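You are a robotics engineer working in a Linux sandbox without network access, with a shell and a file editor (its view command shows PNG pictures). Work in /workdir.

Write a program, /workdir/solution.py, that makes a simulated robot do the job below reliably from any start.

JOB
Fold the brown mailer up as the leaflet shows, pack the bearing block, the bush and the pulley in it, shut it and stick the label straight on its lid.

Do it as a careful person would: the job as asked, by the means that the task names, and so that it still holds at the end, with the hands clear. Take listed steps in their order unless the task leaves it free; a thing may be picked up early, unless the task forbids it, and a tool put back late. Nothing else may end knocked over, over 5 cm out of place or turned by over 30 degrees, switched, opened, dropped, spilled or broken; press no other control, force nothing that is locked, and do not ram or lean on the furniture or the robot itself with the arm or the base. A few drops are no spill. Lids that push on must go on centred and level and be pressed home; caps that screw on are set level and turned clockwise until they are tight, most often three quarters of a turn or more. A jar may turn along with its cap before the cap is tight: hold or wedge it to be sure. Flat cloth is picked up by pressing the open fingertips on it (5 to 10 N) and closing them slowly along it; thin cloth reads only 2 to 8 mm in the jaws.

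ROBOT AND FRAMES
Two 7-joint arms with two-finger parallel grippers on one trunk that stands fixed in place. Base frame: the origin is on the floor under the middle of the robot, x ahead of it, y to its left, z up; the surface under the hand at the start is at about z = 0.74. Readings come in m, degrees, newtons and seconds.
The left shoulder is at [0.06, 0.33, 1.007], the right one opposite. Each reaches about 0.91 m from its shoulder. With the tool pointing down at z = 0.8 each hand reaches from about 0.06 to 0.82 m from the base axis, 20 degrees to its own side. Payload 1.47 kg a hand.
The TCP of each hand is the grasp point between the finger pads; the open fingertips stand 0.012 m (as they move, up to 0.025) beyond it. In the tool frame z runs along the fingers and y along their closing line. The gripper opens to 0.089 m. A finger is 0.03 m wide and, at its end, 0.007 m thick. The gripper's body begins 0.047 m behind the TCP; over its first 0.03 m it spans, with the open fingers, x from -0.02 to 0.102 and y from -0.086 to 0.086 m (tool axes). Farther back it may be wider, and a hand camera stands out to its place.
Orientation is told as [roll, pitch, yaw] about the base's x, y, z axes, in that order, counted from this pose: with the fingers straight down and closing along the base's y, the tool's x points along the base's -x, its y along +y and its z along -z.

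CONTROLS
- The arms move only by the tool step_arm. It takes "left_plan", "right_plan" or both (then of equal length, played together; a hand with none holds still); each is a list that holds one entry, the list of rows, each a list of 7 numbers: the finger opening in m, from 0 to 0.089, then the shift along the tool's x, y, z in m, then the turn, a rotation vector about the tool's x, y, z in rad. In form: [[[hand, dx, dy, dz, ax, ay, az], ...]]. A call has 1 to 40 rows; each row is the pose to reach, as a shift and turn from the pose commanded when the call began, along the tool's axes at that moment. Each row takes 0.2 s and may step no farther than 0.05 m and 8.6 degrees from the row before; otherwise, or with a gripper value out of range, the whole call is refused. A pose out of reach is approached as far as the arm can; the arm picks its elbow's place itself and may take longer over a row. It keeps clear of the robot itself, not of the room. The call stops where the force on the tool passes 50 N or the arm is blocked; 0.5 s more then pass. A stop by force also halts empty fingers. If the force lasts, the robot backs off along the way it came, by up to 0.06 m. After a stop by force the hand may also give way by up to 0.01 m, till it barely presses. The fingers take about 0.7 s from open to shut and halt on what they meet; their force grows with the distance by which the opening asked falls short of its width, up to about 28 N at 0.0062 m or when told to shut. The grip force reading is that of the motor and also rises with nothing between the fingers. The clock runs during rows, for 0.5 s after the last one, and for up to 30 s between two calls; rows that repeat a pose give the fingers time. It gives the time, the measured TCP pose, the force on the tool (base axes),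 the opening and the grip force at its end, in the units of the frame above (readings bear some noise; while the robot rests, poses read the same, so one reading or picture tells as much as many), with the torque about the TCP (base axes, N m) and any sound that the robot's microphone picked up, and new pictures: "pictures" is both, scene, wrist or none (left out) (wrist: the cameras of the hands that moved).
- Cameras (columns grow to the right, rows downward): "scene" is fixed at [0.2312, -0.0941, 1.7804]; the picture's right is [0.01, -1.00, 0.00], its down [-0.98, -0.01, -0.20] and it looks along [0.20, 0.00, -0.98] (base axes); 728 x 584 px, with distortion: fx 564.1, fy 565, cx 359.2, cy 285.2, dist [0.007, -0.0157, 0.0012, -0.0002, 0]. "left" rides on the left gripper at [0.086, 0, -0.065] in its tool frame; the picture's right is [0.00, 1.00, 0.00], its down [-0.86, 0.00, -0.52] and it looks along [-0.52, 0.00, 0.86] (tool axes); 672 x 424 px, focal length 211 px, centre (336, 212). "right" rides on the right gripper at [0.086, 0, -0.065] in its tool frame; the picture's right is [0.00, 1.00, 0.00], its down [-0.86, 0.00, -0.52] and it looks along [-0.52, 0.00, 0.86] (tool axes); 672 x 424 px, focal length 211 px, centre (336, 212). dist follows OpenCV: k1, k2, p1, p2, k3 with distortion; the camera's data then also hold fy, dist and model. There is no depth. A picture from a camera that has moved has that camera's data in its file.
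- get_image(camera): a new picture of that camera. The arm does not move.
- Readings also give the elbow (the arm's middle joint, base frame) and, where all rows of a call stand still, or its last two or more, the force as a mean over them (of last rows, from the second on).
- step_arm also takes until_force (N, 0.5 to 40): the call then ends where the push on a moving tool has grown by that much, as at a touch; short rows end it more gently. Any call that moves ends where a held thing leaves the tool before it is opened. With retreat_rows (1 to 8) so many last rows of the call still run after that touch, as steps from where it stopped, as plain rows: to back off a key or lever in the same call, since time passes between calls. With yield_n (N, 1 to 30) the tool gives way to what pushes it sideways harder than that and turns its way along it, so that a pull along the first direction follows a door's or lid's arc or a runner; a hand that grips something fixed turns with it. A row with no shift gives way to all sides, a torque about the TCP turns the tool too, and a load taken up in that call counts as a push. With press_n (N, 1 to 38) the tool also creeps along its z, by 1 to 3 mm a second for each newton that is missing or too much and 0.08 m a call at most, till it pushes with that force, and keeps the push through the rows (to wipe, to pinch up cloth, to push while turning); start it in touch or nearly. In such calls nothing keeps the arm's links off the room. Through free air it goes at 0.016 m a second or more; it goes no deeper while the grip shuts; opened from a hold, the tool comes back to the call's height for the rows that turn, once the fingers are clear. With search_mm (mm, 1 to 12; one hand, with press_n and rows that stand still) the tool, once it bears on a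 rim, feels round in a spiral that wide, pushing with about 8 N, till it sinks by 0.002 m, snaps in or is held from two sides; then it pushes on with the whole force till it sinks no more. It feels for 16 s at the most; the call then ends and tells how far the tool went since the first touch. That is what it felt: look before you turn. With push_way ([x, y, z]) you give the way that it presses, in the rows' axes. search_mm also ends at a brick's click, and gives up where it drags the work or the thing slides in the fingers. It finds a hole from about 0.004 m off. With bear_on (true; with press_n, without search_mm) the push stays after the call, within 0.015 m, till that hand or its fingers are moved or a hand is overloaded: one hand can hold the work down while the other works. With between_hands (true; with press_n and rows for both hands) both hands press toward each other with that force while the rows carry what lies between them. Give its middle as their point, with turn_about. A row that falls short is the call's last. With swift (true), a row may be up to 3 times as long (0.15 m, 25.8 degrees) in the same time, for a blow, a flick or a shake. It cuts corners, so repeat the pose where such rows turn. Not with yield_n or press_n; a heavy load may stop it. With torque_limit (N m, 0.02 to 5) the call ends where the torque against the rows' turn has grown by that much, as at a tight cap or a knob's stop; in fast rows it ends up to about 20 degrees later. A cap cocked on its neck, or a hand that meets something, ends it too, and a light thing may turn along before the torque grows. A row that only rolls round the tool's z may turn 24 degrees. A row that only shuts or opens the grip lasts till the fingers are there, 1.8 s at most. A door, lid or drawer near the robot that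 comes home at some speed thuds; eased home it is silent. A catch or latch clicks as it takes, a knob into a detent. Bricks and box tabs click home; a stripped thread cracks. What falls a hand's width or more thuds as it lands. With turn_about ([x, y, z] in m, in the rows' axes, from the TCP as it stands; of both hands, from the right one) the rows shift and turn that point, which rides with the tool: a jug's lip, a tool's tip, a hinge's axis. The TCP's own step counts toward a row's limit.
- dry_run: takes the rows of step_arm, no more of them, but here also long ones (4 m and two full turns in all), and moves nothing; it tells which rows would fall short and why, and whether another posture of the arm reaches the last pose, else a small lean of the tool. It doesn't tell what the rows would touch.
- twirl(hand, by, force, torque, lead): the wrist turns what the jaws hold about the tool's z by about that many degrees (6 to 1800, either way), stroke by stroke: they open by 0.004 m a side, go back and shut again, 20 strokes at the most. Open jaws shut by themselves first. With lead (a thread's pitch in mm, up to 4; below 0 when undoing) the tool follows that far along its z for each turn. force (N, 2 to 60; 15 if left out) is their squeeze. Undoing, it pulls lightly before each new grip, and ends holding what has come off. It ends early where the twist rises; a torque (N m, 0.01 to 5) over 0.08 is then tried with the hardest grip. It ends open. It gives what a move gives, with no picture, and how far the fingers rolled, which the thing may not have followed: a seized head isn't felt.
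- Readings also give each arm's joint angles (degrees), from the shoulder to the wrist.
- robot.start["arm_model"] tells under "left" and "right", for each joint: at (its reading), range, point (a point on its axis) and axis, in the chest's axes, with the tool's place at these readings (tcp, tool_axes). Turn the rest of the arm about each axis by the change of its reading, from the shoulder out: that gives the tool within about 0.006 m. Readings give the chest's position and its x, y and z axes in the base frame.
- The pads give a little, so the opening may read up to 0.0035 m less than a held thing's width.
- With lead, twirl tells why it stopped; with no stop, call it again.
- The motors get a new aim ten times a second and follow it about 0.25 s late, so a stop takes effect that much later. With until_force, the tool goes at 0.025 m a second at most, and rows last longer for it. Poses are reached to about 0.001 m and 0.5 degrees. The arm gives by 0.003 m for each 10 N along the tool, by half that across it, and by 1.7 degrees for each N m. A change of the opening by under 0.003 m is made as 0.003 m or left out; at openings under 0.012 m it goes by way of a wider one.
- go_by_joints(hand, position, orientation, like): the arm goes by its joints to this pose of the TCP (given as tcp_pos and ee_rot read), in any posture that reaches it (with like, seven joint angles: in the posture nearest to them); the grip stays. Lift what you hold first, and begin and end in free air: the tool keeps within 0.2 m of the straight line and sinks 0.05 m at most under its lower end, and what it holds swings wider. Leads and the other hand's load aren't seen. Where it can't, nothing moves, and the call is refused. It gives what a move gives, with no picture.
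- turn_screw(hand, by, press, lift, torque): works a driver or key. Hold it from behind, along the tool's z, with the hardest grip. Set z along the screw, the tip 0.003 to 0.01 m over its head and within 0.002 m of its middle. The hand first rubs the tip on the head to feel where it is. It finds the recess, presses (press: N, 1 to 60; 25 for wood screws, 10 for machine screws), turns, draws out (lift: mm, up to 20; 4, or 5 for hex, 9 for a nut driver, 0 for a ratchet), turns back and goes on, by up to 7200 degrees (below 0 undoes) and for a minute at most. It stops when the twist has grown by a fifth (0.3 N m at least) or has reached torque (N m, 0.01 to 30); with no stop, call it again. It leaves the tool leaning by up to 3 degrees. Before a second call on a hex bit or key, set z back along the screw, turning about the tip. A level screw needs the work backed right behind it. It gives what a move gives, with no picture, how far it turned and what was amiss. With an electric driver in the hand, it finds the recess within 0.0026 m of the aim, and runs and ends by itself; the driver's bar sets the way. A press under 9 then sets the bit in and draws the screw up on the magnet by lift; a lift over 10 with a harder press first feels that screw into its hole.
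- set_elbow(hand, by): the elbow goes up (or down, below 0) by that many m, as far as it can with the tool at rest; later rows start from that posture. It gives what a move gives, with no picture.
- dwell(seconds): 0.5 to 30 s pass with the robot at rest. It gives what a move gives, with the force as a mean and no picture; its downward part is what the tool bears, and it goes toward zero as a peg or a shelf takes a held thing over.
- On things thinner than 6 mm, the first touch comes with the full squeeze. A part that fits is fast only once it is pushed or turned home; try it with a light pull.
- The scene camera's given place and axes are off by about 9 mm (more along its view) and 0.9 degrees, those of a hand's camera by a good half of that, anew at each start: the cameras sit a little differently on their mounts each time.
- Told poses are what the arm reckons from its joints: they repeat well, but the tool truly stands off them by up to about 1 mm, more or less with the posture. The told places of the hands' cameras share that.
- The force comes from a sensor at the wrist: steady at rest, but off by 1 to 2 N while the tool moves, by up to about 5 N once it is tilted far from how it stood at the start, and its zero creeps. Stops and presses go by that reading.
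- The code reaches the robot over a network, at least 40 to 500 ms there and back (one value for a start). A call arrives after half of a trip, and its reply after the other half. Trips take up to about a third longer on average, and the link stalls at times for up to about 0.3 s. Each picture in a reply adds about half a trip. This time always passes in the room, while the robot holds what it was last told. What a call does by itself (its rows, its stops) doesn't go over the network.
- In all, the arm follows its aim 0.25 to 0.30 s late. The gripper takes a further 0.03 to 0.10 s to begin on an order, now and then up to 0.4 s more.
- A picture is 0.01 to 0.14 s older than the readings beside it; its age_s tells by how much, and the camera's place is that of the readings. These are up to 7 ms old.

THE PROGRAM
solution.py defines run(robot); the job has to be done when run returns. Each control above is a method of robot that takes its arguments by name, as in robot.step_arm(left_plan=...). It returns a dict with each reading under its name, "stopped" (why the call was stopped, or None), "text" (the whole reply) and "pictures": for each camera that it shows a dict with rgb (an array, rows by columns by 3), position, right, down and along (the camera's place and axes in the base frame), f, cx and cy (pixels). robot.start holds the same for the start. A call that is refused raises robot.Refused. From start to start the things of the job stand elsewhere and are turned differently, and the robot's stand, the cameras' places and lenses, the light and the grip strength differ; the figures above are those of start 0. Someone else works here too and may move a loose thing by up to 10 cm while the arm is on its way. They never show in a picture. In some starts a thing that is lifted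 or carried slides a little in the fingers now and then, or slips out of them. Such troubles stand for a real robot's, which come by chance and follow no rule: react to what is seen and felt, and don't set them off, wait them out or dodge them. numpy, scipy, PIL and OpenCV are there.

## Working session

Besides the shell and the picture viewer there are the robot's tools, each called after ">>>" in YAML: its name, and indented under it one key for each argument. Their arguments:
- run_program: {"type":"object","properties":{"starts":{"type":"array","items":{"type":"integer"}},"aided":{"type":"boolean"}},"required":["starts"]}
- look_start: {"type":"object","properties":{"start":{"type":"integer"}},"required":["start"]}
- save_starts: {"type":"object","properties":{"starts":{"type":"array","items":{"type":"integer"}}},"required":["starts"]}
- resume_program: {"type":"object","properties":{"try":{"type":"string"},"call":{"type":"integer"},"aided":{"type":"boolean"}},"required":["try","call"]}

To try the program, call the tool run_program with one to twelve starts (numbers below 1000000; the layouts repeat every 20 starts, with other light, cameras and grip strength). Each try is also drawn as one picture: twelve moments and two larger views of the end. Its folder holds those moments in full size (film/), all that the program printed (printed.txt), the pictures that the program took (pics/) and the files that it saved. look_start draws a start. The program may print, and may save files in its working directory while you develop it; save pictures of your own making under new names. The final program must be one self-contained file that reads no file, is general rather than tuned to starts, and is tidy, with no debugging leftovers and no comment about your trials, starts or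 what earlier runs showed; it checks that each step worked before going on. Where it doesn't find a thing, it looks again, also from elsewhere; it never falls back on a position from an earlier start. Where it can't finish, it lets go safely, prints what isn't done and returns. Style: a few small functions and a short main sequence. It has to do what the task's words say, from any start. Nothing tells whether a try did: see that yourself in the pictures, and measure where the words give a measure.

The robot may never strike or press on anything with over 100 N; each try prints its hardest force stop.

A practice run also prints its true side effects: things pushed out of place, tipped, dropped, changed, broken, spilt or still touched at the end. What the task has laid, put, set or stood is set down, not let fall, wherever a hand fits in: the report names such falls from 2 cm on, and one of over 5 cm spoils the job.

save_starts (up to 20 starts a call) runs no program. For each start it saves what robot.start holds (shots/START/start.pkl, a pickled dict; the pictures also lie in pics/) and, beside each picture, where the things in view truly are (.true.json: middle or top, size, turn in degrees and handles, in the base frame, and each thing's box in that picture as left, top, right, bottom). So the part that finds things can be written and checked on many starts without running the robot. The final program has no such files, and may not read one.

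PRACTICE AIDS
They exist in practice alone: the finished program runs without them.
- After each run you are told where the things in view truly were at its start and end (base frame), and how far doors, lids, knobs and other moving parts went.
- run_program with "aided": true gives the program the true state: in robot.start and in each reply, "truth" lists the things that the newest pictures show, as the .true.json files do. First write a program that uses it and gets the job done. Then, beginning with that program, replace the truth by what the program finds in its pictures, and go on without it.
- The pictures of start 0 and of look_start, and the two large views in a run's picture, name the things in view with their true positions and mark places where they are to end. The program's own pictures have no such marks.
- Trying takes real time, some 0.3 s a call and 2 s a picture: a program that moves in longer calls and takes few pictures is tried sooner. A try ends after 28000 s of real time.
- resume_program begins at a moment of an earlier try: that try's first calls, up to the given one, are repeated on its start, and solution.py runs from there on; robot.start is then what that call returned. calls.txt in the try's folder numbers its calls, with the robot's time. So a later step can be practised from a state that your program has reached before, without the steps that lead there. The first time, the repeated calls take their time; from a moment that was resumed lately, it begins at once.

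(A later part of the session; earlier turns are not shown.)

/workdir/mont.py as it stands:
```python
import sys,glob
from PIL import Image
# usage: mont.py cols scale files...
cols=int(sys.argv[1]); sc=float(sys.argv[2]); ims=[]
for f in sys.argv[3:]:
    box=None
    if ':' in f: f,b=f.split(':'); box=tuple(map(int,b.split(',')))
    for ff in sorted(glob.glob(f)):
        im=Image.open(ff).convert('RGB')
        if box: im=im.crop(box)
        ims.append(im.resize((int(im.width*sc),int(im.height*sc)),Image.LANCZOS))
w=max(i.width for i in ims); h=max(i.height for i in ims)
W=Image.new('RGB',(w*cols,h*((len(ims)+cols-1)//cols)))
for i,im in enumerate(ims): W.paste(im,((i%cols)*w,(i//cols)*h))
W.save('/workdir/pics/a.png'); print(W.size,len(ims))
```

View /workdir/pics/a.png

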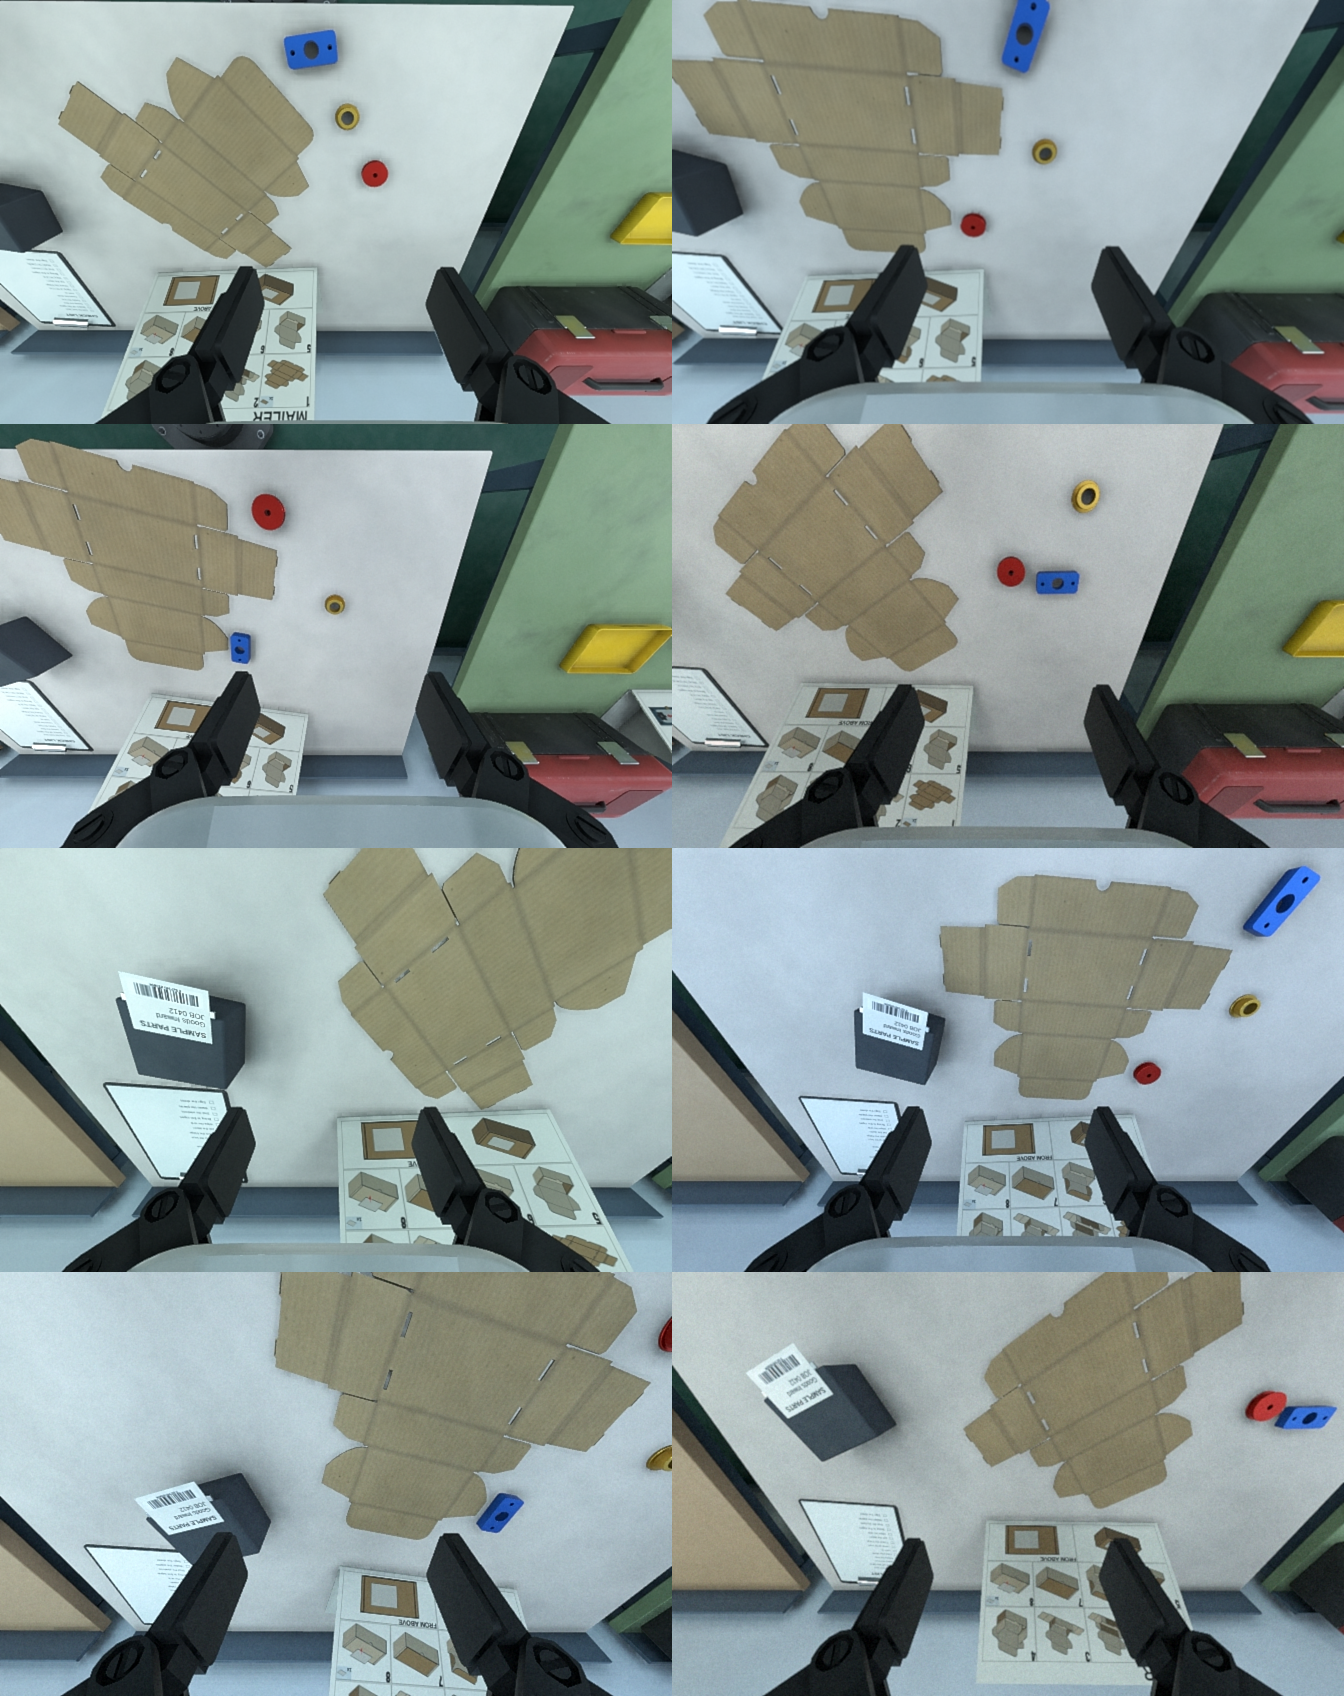

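```bash
cd /workdir && ls runs/054_start16/pics/*.png runs/063_start16/pics/*.png runs/066_start16/pics/*.png runs/069_start16/pics/*.png| tr '\n' ' '; echo; ls runs/040*/pics/*.png runs/039*/pics/*.png runs/041*/pics/*.png| tr '\n' ' '; head -c 700 runs/069_start16/pics/*left.json | head -5
```

```text
runs/054_start16/pics/109_right.png runs/054_start16/pics/120_right.png runs/054_start16/pics/124_left.png runs/054_start16/pics/127_left.png runs/054_start16/pics/131_right.png runs/054_start16/pics/139_left.png runs/054_start16/pics/141_left.png runs/054_start16/pics/144_left.png runs/054_start16/pics/147_left.png runs/054_start16/pics/149_left.png runs/054_start16/pics/151_left.png runs/054_start16/pics/153_left.png runs/054_start16/pics/159_left.png runs/054_start16/pics/163_right.png runs/054_start16/pics/166_right.png runs/054_start16/pics/168_right.png runs/054_start16/pics/170_right.png runs/054_start16/pics/173_right.png runs/054_start16/pics/175_right.png runs/054_start16/pics/177_right.png runs/054_start16/pics/179_right.png runs/054_start16/pics/181_right.png runs/054_start16/pics/183_right.png runs/054_start16/pics/186_right.png runs/054_start16/pics/188_right.png runs/063_start16/pics/201_left.png runs/063_start16/pics/207_right.png runs/063_start16/pics/217_right.png runs/063_start16/pics/219_right.png runs/063_start16/pics/221_right.png runs/063_start16/pics/224_right.png runs/063_start16/pics/226_right.png runs/063_start16/pics/228_right.png runs/063_start16/pics/230_right.png runs/063_start16/pics/232_right.png runs/063_start16/pics/234_right.png runs/066_start16/pics/304_right.png runs/066_start16/pics/309_left.png runs/066_start16/pics/315_left.png runs/066_start16/pics/317_left.png runs/066_start16/pics/319_left.png runs/066_start16/pics/321_left.png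 runs/066_start16/pics/323_left.png runs/066_start16/pics/325_left.png runs/066_start16/pics/328_left.png runs/066_start16/pics/330_left.png runs/066_start16/pics/332_left.png runs/066_start16/pics/334_left.png runs/066_start16/pics/336_left.png runs/066_start16/pics/338_left.png runs/066_start16/pics/340_left.png runs/066_start16/pics/342_left.png runs/066_start16/pics/344_left.png runs/066_start16/pics/347_left.png runs/069_start16/pics/378_left.png runs/069_start16/pics/381_left.png runs/069_start16/pics/383_left.png runs/069_start16/pics/385_left.png runs/069_start16/pics/387_left.png runs/069_start16/pics/390_left.png runs/069_start16/pics/392_left.png runs/069_start16/pics/394_left.png runs/069_start16/pics/397_left.png 
runs/039_start16/pics/000_left.png runs/039_start16/pics/000_right.png runs/039_start16/pics/000_scene.png runs/039_start16/pics/005_right.png runs/039_start16/pics/014_right.png runs/039_start16/pics/022_right.png runs/039_start16/pics/032_right.png runs/039_start16/pics/039_right.png runs/039_start16/pics/044_right.png runs/039_start16/pics/046_right.png runs/039_start16/pics/057_right.png runs/039_start16/pics/061_right.png runs/039_start16/pics/071_left.png runs/039_start16/pics/075_right.png runs/039_start16/pics/077_right.png runs/039_start16/pics/080_right.png runs/039_start16/pics/082_right.png runs/039_start16/pics/084_left.png runs/039_start16/pics/093_right.png runs/039_start16/pics/095_right.png runs/040_start16/pics/085_right.png runs/040_start16/pics/097_right.png runs/040_start16/pics/102_right.png runs/040_start16/pics/104_right.png runs/040_start16/pics/113_right.png runs/040_start16/pics/118_right.png runs/040_start16/pics/120_right.png runs/041_start16/pics/086_right.png runs/041_start16/pics/094_left.png runs/041_start16/pics/096_left.png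 runs/041_start16/pics/098_left.png runs/041_start16/pics/100_left.png runs/041_start16/pics/103_left.png runs/041_start16/pics/105_left.png runs/041_start16/pics/107_left.png runs/041_start16/pics/109_left.png runs/041_start16/pics/112_left.png runs/041_start16/pics/114_left.png ==> runs/069_start16/pics/378_left.json <==
{"position": [0.6285, 0.2247, 0.9567], "right": [0.2569, -0.9496, 0.1796], "down": [-0.8486, -0.1328, 0.5121], "along": [-0.4624, -0.284, -0.8399], "f": 211.1, "cx": 336.0, "cy": 212.0, "age_s": 0.033}
==> runs/069_start16/pics/381_left.json <==
{"position": [0.6285, 0.2248, 0.9567], "right": [0.2569, -0.9496, 0.1795], "down": [-0.8486, -0.1328, 0.512], "along": [-0.4624, -0.2839, -0.8399], "f": 211.1, "cx": 336.0, "cy": 212.0, "age_s": 0.033}
==> runs/069_start16/pics/383_left.json <==
```

```bash
cd /workdir && python3 mont.py 3 0.9 runs/039_start16/pics/0{05,32,44,61,71,84}_*.png runs/054_start16/pics/{124,159}_*.png runs/063_start16/pics/{201,207}_*.png runs/065_start16/pics/{252,278}_*.png runs/066_start16/pics/{309,347}_*.png runs/069_start16/pics/{378,385,397}_*.png runs/068_start16/pics/*.png
```

```text
(1965, 4200) 24
```

View /workdir/pics/a.png

```text
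read_image /workdir/pics/a.png failed: ret.returncode=1, ret.stderr=b'convert: the picture is 1965x4200 pixels; each side may be at most 4096\n'
```

```bash
cd /workdir && python3 mont.py 3 0.9 runs/039_start16/pics/0{05,32,44,61,71,84}_*.png runs/054_start16/pics/{124,159}_*.png runs/063_start16/pics/{201,207}_*.png runs/065_start16/pics/{252,278}_*.png runs/066_start16/pics/{309,347}_*.png runs/069_start16/pics/385_*.png
```

```text
(1812, 1905) 15
```

View /workdir/pics/a.png

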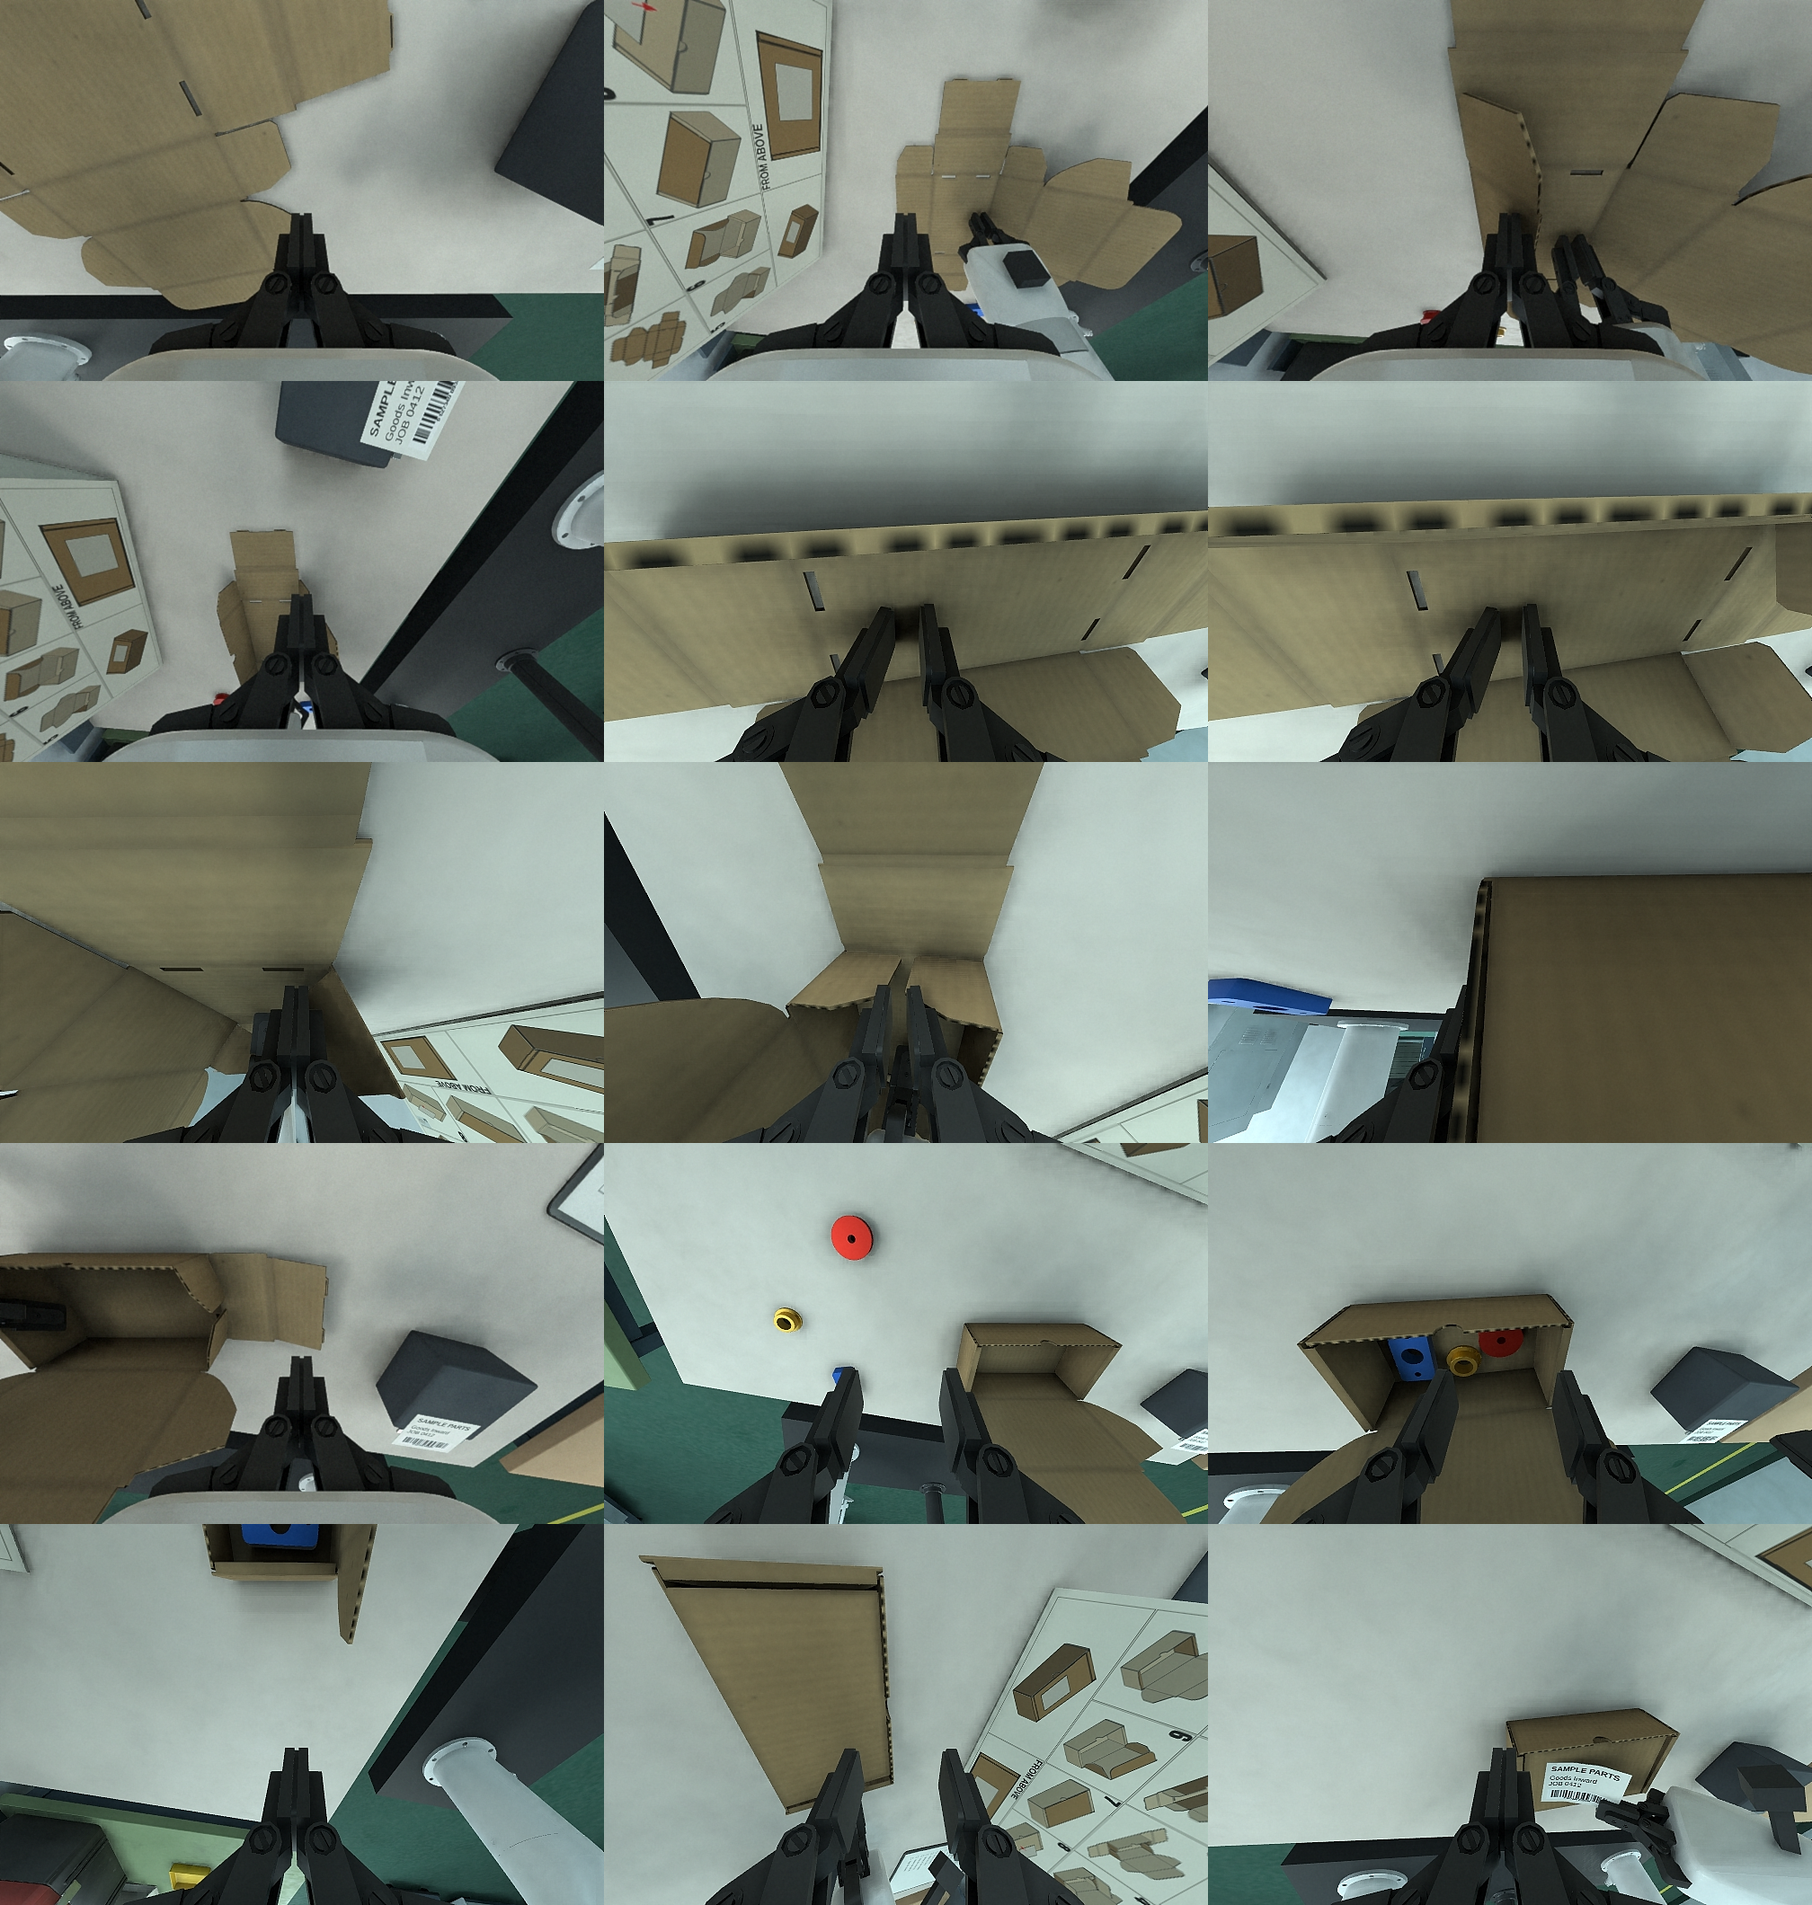

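```bash
cd /workdir && cat dev/e1.py | head -40; cat runs/001*/printed.txt | head -30; cat dev/e2.py | head -50; cat runs/002*/printed.txt | head -40; df -h /workdir | tail -1
```

```text
def run(robot):
    g = Rig(robot)
    print(type(robot.start.get('truth')), list(robot.start.keys()))
    m = g.T['brown mailer']; c = V(*m['centre']); c[2] = 0.74; M = rz(m['yaw'])
    W = lambda x, y, z: c + M @ V(x, y, z) / 1000
    Y = rz(m['yaw'] + 90)
    # photos of blank
    g.both([(V(0.45, 0.40, 1.0), DOWN, 0.0)], [(W(0, 60, 230), Y @ ry(25) @ DOWN)], pictures='wrist')
    g.go('right', (W(100, 0, 110), Y @ ry(31) @ DOWN), pictures='wrist')
    g.go('right', (W(-100, 0, 110), Y @ ry(31) @ DOWN), pictures='wrist')
    g.go('right', (W(0, 170, 110), Y @ ry(31) @ DOWN), pictures='wrist')
    g.go('right', (W(130, 0, 60), Y @ DOWN, 0.0))
    o = g.go('right', (W(130, 0, 10), None), until_force=3); g.show('right', 'card'); print(o['text'])
    g.go('right', (W(130, 0, 60), None), (W(130, -170, 60), None))
    g.go('right', (W(130, -170, 10), None), until_force=3); g.show('right', 'table')
    g.go('right', (W(130, -170, 60), None, 0.089), (None, None), (None, None), (None, None))
    g.go('right', (W(130, -170, 0), None), until_force=3); g.show('right', 'table open')
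    g.go('right', (W(130, -170, 60), None, 0.04), (None, None), (None, None), (None, None))
    g.go('right', (W(130, -170, 0), None), until_force=3); g.show('right', 'table 40')
    # gripper photos
    g.go('right', (V(0.45, -0.12, 0.92), DOWN, 0.0))
    g.go('left', (V(0.45, 0.12, 0.92), rz(-90) @ ry(-55) @ DOWN, 0.089), pictures='both')
    g.go('right', (None, rz(90) @ DOWN)); g.look('left')
    g.go('right', (None, None, 0.089), (None, None), (None, None), (None, None)); o = g.look('left')
    print(o.keys()); print(g.last['text'])
def run(robot):
    g = Rig(robot)
    m = g.T['brown mailer']; c = V(*m['centre']); c[2] = 0.74; yaw = -85.6; M = rz(yaw)
    W = lambda x, y, z: c + M @ V(x, y, z) / 1000
    Y = rz(yaw + 90) @ DOWN
    TIP = 24.5
    H = (None, None)
    g.go('right', (V(0.45, -0.12, 0.97), DOWN, 0.0))
    jump(g, 'left', V(0.45, 0.25, 1.0), rz(-90) @ DOWN)
    g.go('left', (V(0.53, 0.03, 0.97), rz(-90) @ ry(-55) @ DOWN, 0.089), pictures='wrist')
    g.go('right', (None, rz(-90) @ DOWN)); g.look('left')
    g.go('right', (None, None, 0.089), H, H, H); g.look('left')
    g.go('right', (None, DOWN, 0.0))
    g.go('left', (V(0.45, 0.15, 0.95), rz(-90) @ DOWN, 0.07))
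    YL = rz(yaw) @ ry(-20) @ DOWN
    g.both([(W(-70, 10, 100), YL, 0.06)], [(W(50, -145, 100), Y, 0.0)])
    g.both([(W(-70, 10, TIP + 12), YL, 0.06)], [(W(50, -140, TIP + 0.8), Y, 0.0)])
    g.go('left', (W(-70, 10, TIP - 12), None), v=0.002, until_force=2); g.show('left', 'card')
    g.go('left', H, H, H, H, press_n=20, bear_on=True, push_way=list(map(float, YL.T @ V(0, 0, -1)))); g.show('left', 'card')
    g.go('right', (W(50, -133, TIP + 0.8), None), H, H); g.show('right', 'near')
    way = list(map(float, Y.T @ M @ V(0, 1, 0)))
    def loc(): return M.T @ (g.pose('right')[0] - c) * 1000
    g.go('right', H, H, H, press_n=4, push_way=way); g.show('right', 'edge'); print(loc())
    g.go('right', (g.cmd['right'][0] + V(0, 0, 0.02), None), v=0.002, press_n=4, push_way=way, pictures='wrist'); g.show('right', 'up'); print(loc(), g.angles())
    def arc(a):
        L = 63
        return W(50, -54 - 15 - L * np.cos(np.radians(a)) - 1.5 * np.sin(np.radians(a)), TIP + 0.8 + L * np.sin(np.radians(a)) - max(0, min(a - 20, 40)) * 0.25)
    a0 = 20
    for a in (30, 45, 60, 75, 90):
        g.go('right', *[(arc(b), None) for b in np.linspace(a0, a, 5)[1:]], H, H, H, pictures='wrist'); a0 = a
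        g.show('right', 'a=%d' % a); print('   ', g.last.get('right_mean force'), g.angles(), g.T['brown mailer']['centre'])
    g.go('right', (W(50, -160, 90), None), pictures='wrist'); print(g.angles())
    robot.dwell(seconds=5); g.look('right'); print(g.angles())
    robot.dwell(seconds=30); g.look('right'); print(g.angles())
/dev/vda        252G  2.0G   80G   3% /cat: 'runs/001*/printed.txt': No such file or directory
cat: 'runs/002*/printed.txt': No such file or directory
```

>>> save_starts:
  starts: [20,21,22,23,24,25,26,27,28,29,30,31,32,33,34,35,36,37,38,39]

```text
shots/20: start.pkl, pics/000_scene.true.json, pics/000_right.true.json, pics/000_left.true.json
shots/21: start.pkl, pics/000_scene.true.json, pics/000_right.true.json, pics/000_left.true.json
shots/22: start.pkl, pics/000_scene.true.json, pics/000_right.true.json, pics/000_left.true.json
shots/23: start.pkl, pics/000_scene.true.json, pics/000_right.true.json, pics/000_left.true.json
shots/24: start.pkl, pics/000_scene.true.json, pics/000_right.true.json, pics/000_left.true.json
shots/25: start.pkl, pics/000_scene.true.json, pics/000_right.true.json, pics/000_left.true.json
shots/26: start.pkl, pics/000_scene.true.json, pics/000_right.true.json, pics/000_left.true.json
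shots/27: start.pkl, pics/000_scene.true.json, pics/000_right.true.json, pics/000_left.true.json
shots/28: start.pkl, pics/000_scene.true.json, pics/000_right.true.json, pics/000_left.true.json
shots/29: start.pkl, pics/000_scene.true.json, pics/000_right.true.json, pics/000_left.true.json
shots/30: start.pkl, pics/000_scene.true.json, pics/000_right.true.json, pics/000_left.true.json
shots/31: start.pkl, pics/000_scene.true.json, pics/000_right.true.json, pics/000_left.true.json
shots/32: start.pkl, pics/000_scene.true.json, pics/000_right.true.json, pics/000_left.true.json
shots/33: start.pkl, pics/000_scene.true.json, pics/000_right.true.json, pics/000_left.true.json
shots/34: start.pkl, pics/000_scene.true.json, pics/000_right.true.json, pics/000_left.true.json
shots/35: start.pkl, pics/000_scene.true.json, pics/000_right.true.json, pics/000_left.true.json
shots/36: start.pkl, pics/000_scene.true.json, pics/000_right.true.json, pics/000_left.true.json
shots/37: start.pkl, pics/000_scene.true.json, pics/000_right.true.json, pics/000_left.true.json
shots/38: start.pkl, pics/000_scene.true.json, pics/000_right.true.json, pics/000_left.true.json
shots/39: start.pkl, pics/000_scene.true.json, pics/000_right.true.json, pics/000_left.true.json
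```

```bash
cd /workdir && python3 - <<'E'
import pickle,json,glob
import numpy as np
for s in list(range(20,40)):
    d=pickle.load(open(f'shots/{s}/start.pkl','rb')); e=pickle.load(open(f'shots/{s-20}/start.pkl','rb'))
    T=lambda s:{t['name']:t for f in glob.glob(f'shots/{s}/pics/*.true.json') for t in json.load(open(f))['things']}
    a,b=T(s),T(s-20)
    k=d['pictures']['left']
    print(s,[x for x in k if x not in('position','right','down','along','rgb','age_s')],k['f'],k['cx'],k['cy'],k['rgb'].shape,a['brown mailer']['centre'],b['brown mailer']['centre'],a['brown mailer']['yaw'],b['brown mailer']['yaw'],d['left_tcp_pos'],e['left_tcp_pos'], d['left_ee_rot'],d['left_joint angles'][6],d['right_joint angles'][6])
E
```

```text
20 ['f', 'cx', 'cy'] 211.1 336.0 212.0 (424, 672, 3) [0.572, -0.072, 0.741] [0.572, -0.072, 0.741] 42.0 42.0 [0.489, 0.2141, 0.9936] [0.4623, 0.2267, 1.0712] [0.0, 0.0, 0.0] -139.3 -138.5
21 ['f', 'cx', 'cy'] 211.1 336.0 212.0 (424, 672, 3) [0.484, -0.053, 0.741] [0.484, -0.053, 0.741] 29.0 29.0 [0.5872, 0.2908, 1.0115] [0.4788, 0.2226, 1.0075] [0.0, -0.1, 0.0] -152.2 -139.1
22 ['f', 'cx', 'cy'] 211.1 336.0 212.0 (424, 672, 3) [0.572, 0.009, 0.741] [0.572, 0.009, 0.741] 157.0 157.0 [0.4351, 0.3311, 1.0227] [0.3846, 0.2576, 1.0647] [0.0, 0.0, 0.0] 161.4 -152.0
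23 ['f', 'cx', 'cy'] 211.1 336.0 212.0 (424, 672, 3) [0.386, -0.068, 0.741] [0.386, -0.068, 0.741] -94.0 -94.0 [0.4388, 0.1472, 1.067] [0.429, 0.1735, 1.0247] [0.0, 0.0, 0.1] -151.4 -141.8
24 ['f', 'cx', 'cy'] 211.1 336.0 212.0 (424, 672, 3) [0.404, 0.135, 0.741] [0.404, 0.135, 0.741] -104.0 -104.0 [0.4114, 0.396, 1.0571] [0.4307, 0.4745, 1.0681] [0.1, 0.0, -0.1] 153.8 -137.3
25 ['f', 'cx', 'cy'] 211.1 336.0 212.0 (424, 672, 3) [0.485, -0.013, 0.741] [0.485, -0.012, 0.741] -73.0 -73.0 [0.4562, 0.2433, 0.9821] [0.4372, 0.305, 1.0473] [0.0, 0.0, 0.0] -162.6 -149.6
26 ['f', 'cx', 'cy'] 211.1 336.0 212.0 (424, 672, 3) [0.453, 0.035, 0.741] [0.453, 0.035, 0.741] -140.0 -140.0 [0.4293, 0.259, 1.0203] [0.3783, 0.2665, 1.0803] [0.0, 0.0, 0.0] -145.5 -141.4
27 ['f', 'cx', 'cy'] 211.1 336.0 212.0 (424, 672, 3) [0.413, 0.144, 0.741] [0.413, 0.143, 0.741] -58.0 -58.0 [0.3183, 0.4611, 1.0759] [0.4456, 0.4595, 1.0601] [0.0, 0.0, 0.0] 136.7 -138.1
28 ['f', 'cx', 'cy'] 211.1 336.0 212.0 (424, 672, 3) [0.448, -0.14, 0.741] [0.448, -0.14, 0.741] -103.0 -103.0 [0.4948, 0.2004, 0.9896] [0.4214, 0.1918, 1.0822] [0.0, 0.0, 0.0] -146.0 158.6
29 ['f', 'cx', 'cy'] 211.1 336.0 212.0 (424, 672, 3) [0.481, -0.018, 0.741] [0.481, -0.018, 0.741] 7.0 7.0 [0.4543, 0.3454, 1.0413] [0.365, 0.2837, 1.0799] [-0.1, -0.1, 0.1] -159.9 -145.8
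30 ['f', 'cx', 'cy'] 211.1 336.0 212.0 (424, 672, 3) [0.51, -0.021, 0.741] [0.51, -0.021, 0.741] -50.0 -50.0 [0.4944, 0.3272, 0.9867] [0.399, 0.2346, 1.0573] [0.0, 0.0, 0.0] -162.5 -150.3
31 ['f', 'cx', 'cy'] 211.1 336.0 212.0 (424, 672, 3) [0.422, 0.001, 0.741] [0.422, 0.001, 0.741] -145.0 -145.0 [0.3858, 0.2544, 1.0518] [0.4072, 0.2198, 1.0319] [0.1, 0.0, 0.1] -133.9 -148.5
32 ['f', 'cx', 'cy'] 211.1 336.0 212.0 (424, 672, 3) [0.482, -0.031, 0.741] [0.482, -0.031, 0.741] -120.0 -120.0 [0.4138, 0.208, 1.0547] [0.406, 0.2216, 1.0531] [0.0, -0.1, 0.1] -155.5 -156.7
33 ['f', 'cx', 'cy'] 211.1 336.0 212.0 (424, 672, 3) [0.539, 0.003, 0.741] [0.539, 0.003, 0.741] 87.0 87.0 [0.3828, 0.2602, 1.0573] [0.4434, 0.2974, 1.0441] [0.1, 0.1, 0.0] -142.7 -138.6
34 ['f', 'cx', 'cy'] 211.1 336.0 212.0 (424, 672, 3) [0.552, 0.094, 0.741] [0.552, 0.094, 0.741] -175.0 -175.0 [0.4824, 0.4327, 0.9781] [0.3838, 0.3491, 1.0859] [0.0, 0.0, 0.0] 163.7 -143.2
35 ['f', 'cx', 'cy'] 211.1 336.0 212.0 (424, 672, 3) [0.573, 0.14, 0.741] [0.573, 0.14, 0.741] -176.0 -176.0 [0.4127, 0.4681, 1.0854] [0.4619, 0.413, 0.9772] [0.0, 0.0, 0.0] 154.3 -140.4
36 ['f', 'cx', 'cy'] 211.1 336.0 212.0 (424, 672, 3) [0.513, 0.027, 0.741] [0.513, 0.027, 0.741] 136.0 136.0 [0.3921, 0.2456, 1.0422] [0.3787, 0.2668, 1.0851] [0.2, 0.1, 0.1] -138.2 -148.8
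37 ['f', 'cx', 'cy'] 211.1 336.0 212.0 (424, 672, 3) [0.473, 0.022, 0.741] [0.473, 0.022, 0.741] -85.0 -86.0 [0.4066, 0.2203, 1.0595] [0.3993, 0.234, 1.0563] [-0.1, 0.0, 0.0] -156.3 -151.2
38 ['f', 'cx', 'cy'] 211.1 336.0 212.0 (424, 672, 3) [0.49, -0.035, 0.741] [0.49, -0.035, 0.741] -7.0 -7.0 [0.4071, 0.2205, 1.0745] [0.4526, 0.2914, 1.0043] [-0.1, 0.0, 0.1] -135.5 -150.0
39 ['f', 'cx', 'cy'] 211.1 336.0 212.0 (424, 672, 3) [0.647, -0.042, 0.741] [0.647, -0.042, 0.741] 120.0 120.0 [0.4684, 0.2785, 1.0342] [0.4139, 0.2071, 1.0404] [0.0, 0.0, 0.0] -154.2 -148.7
```

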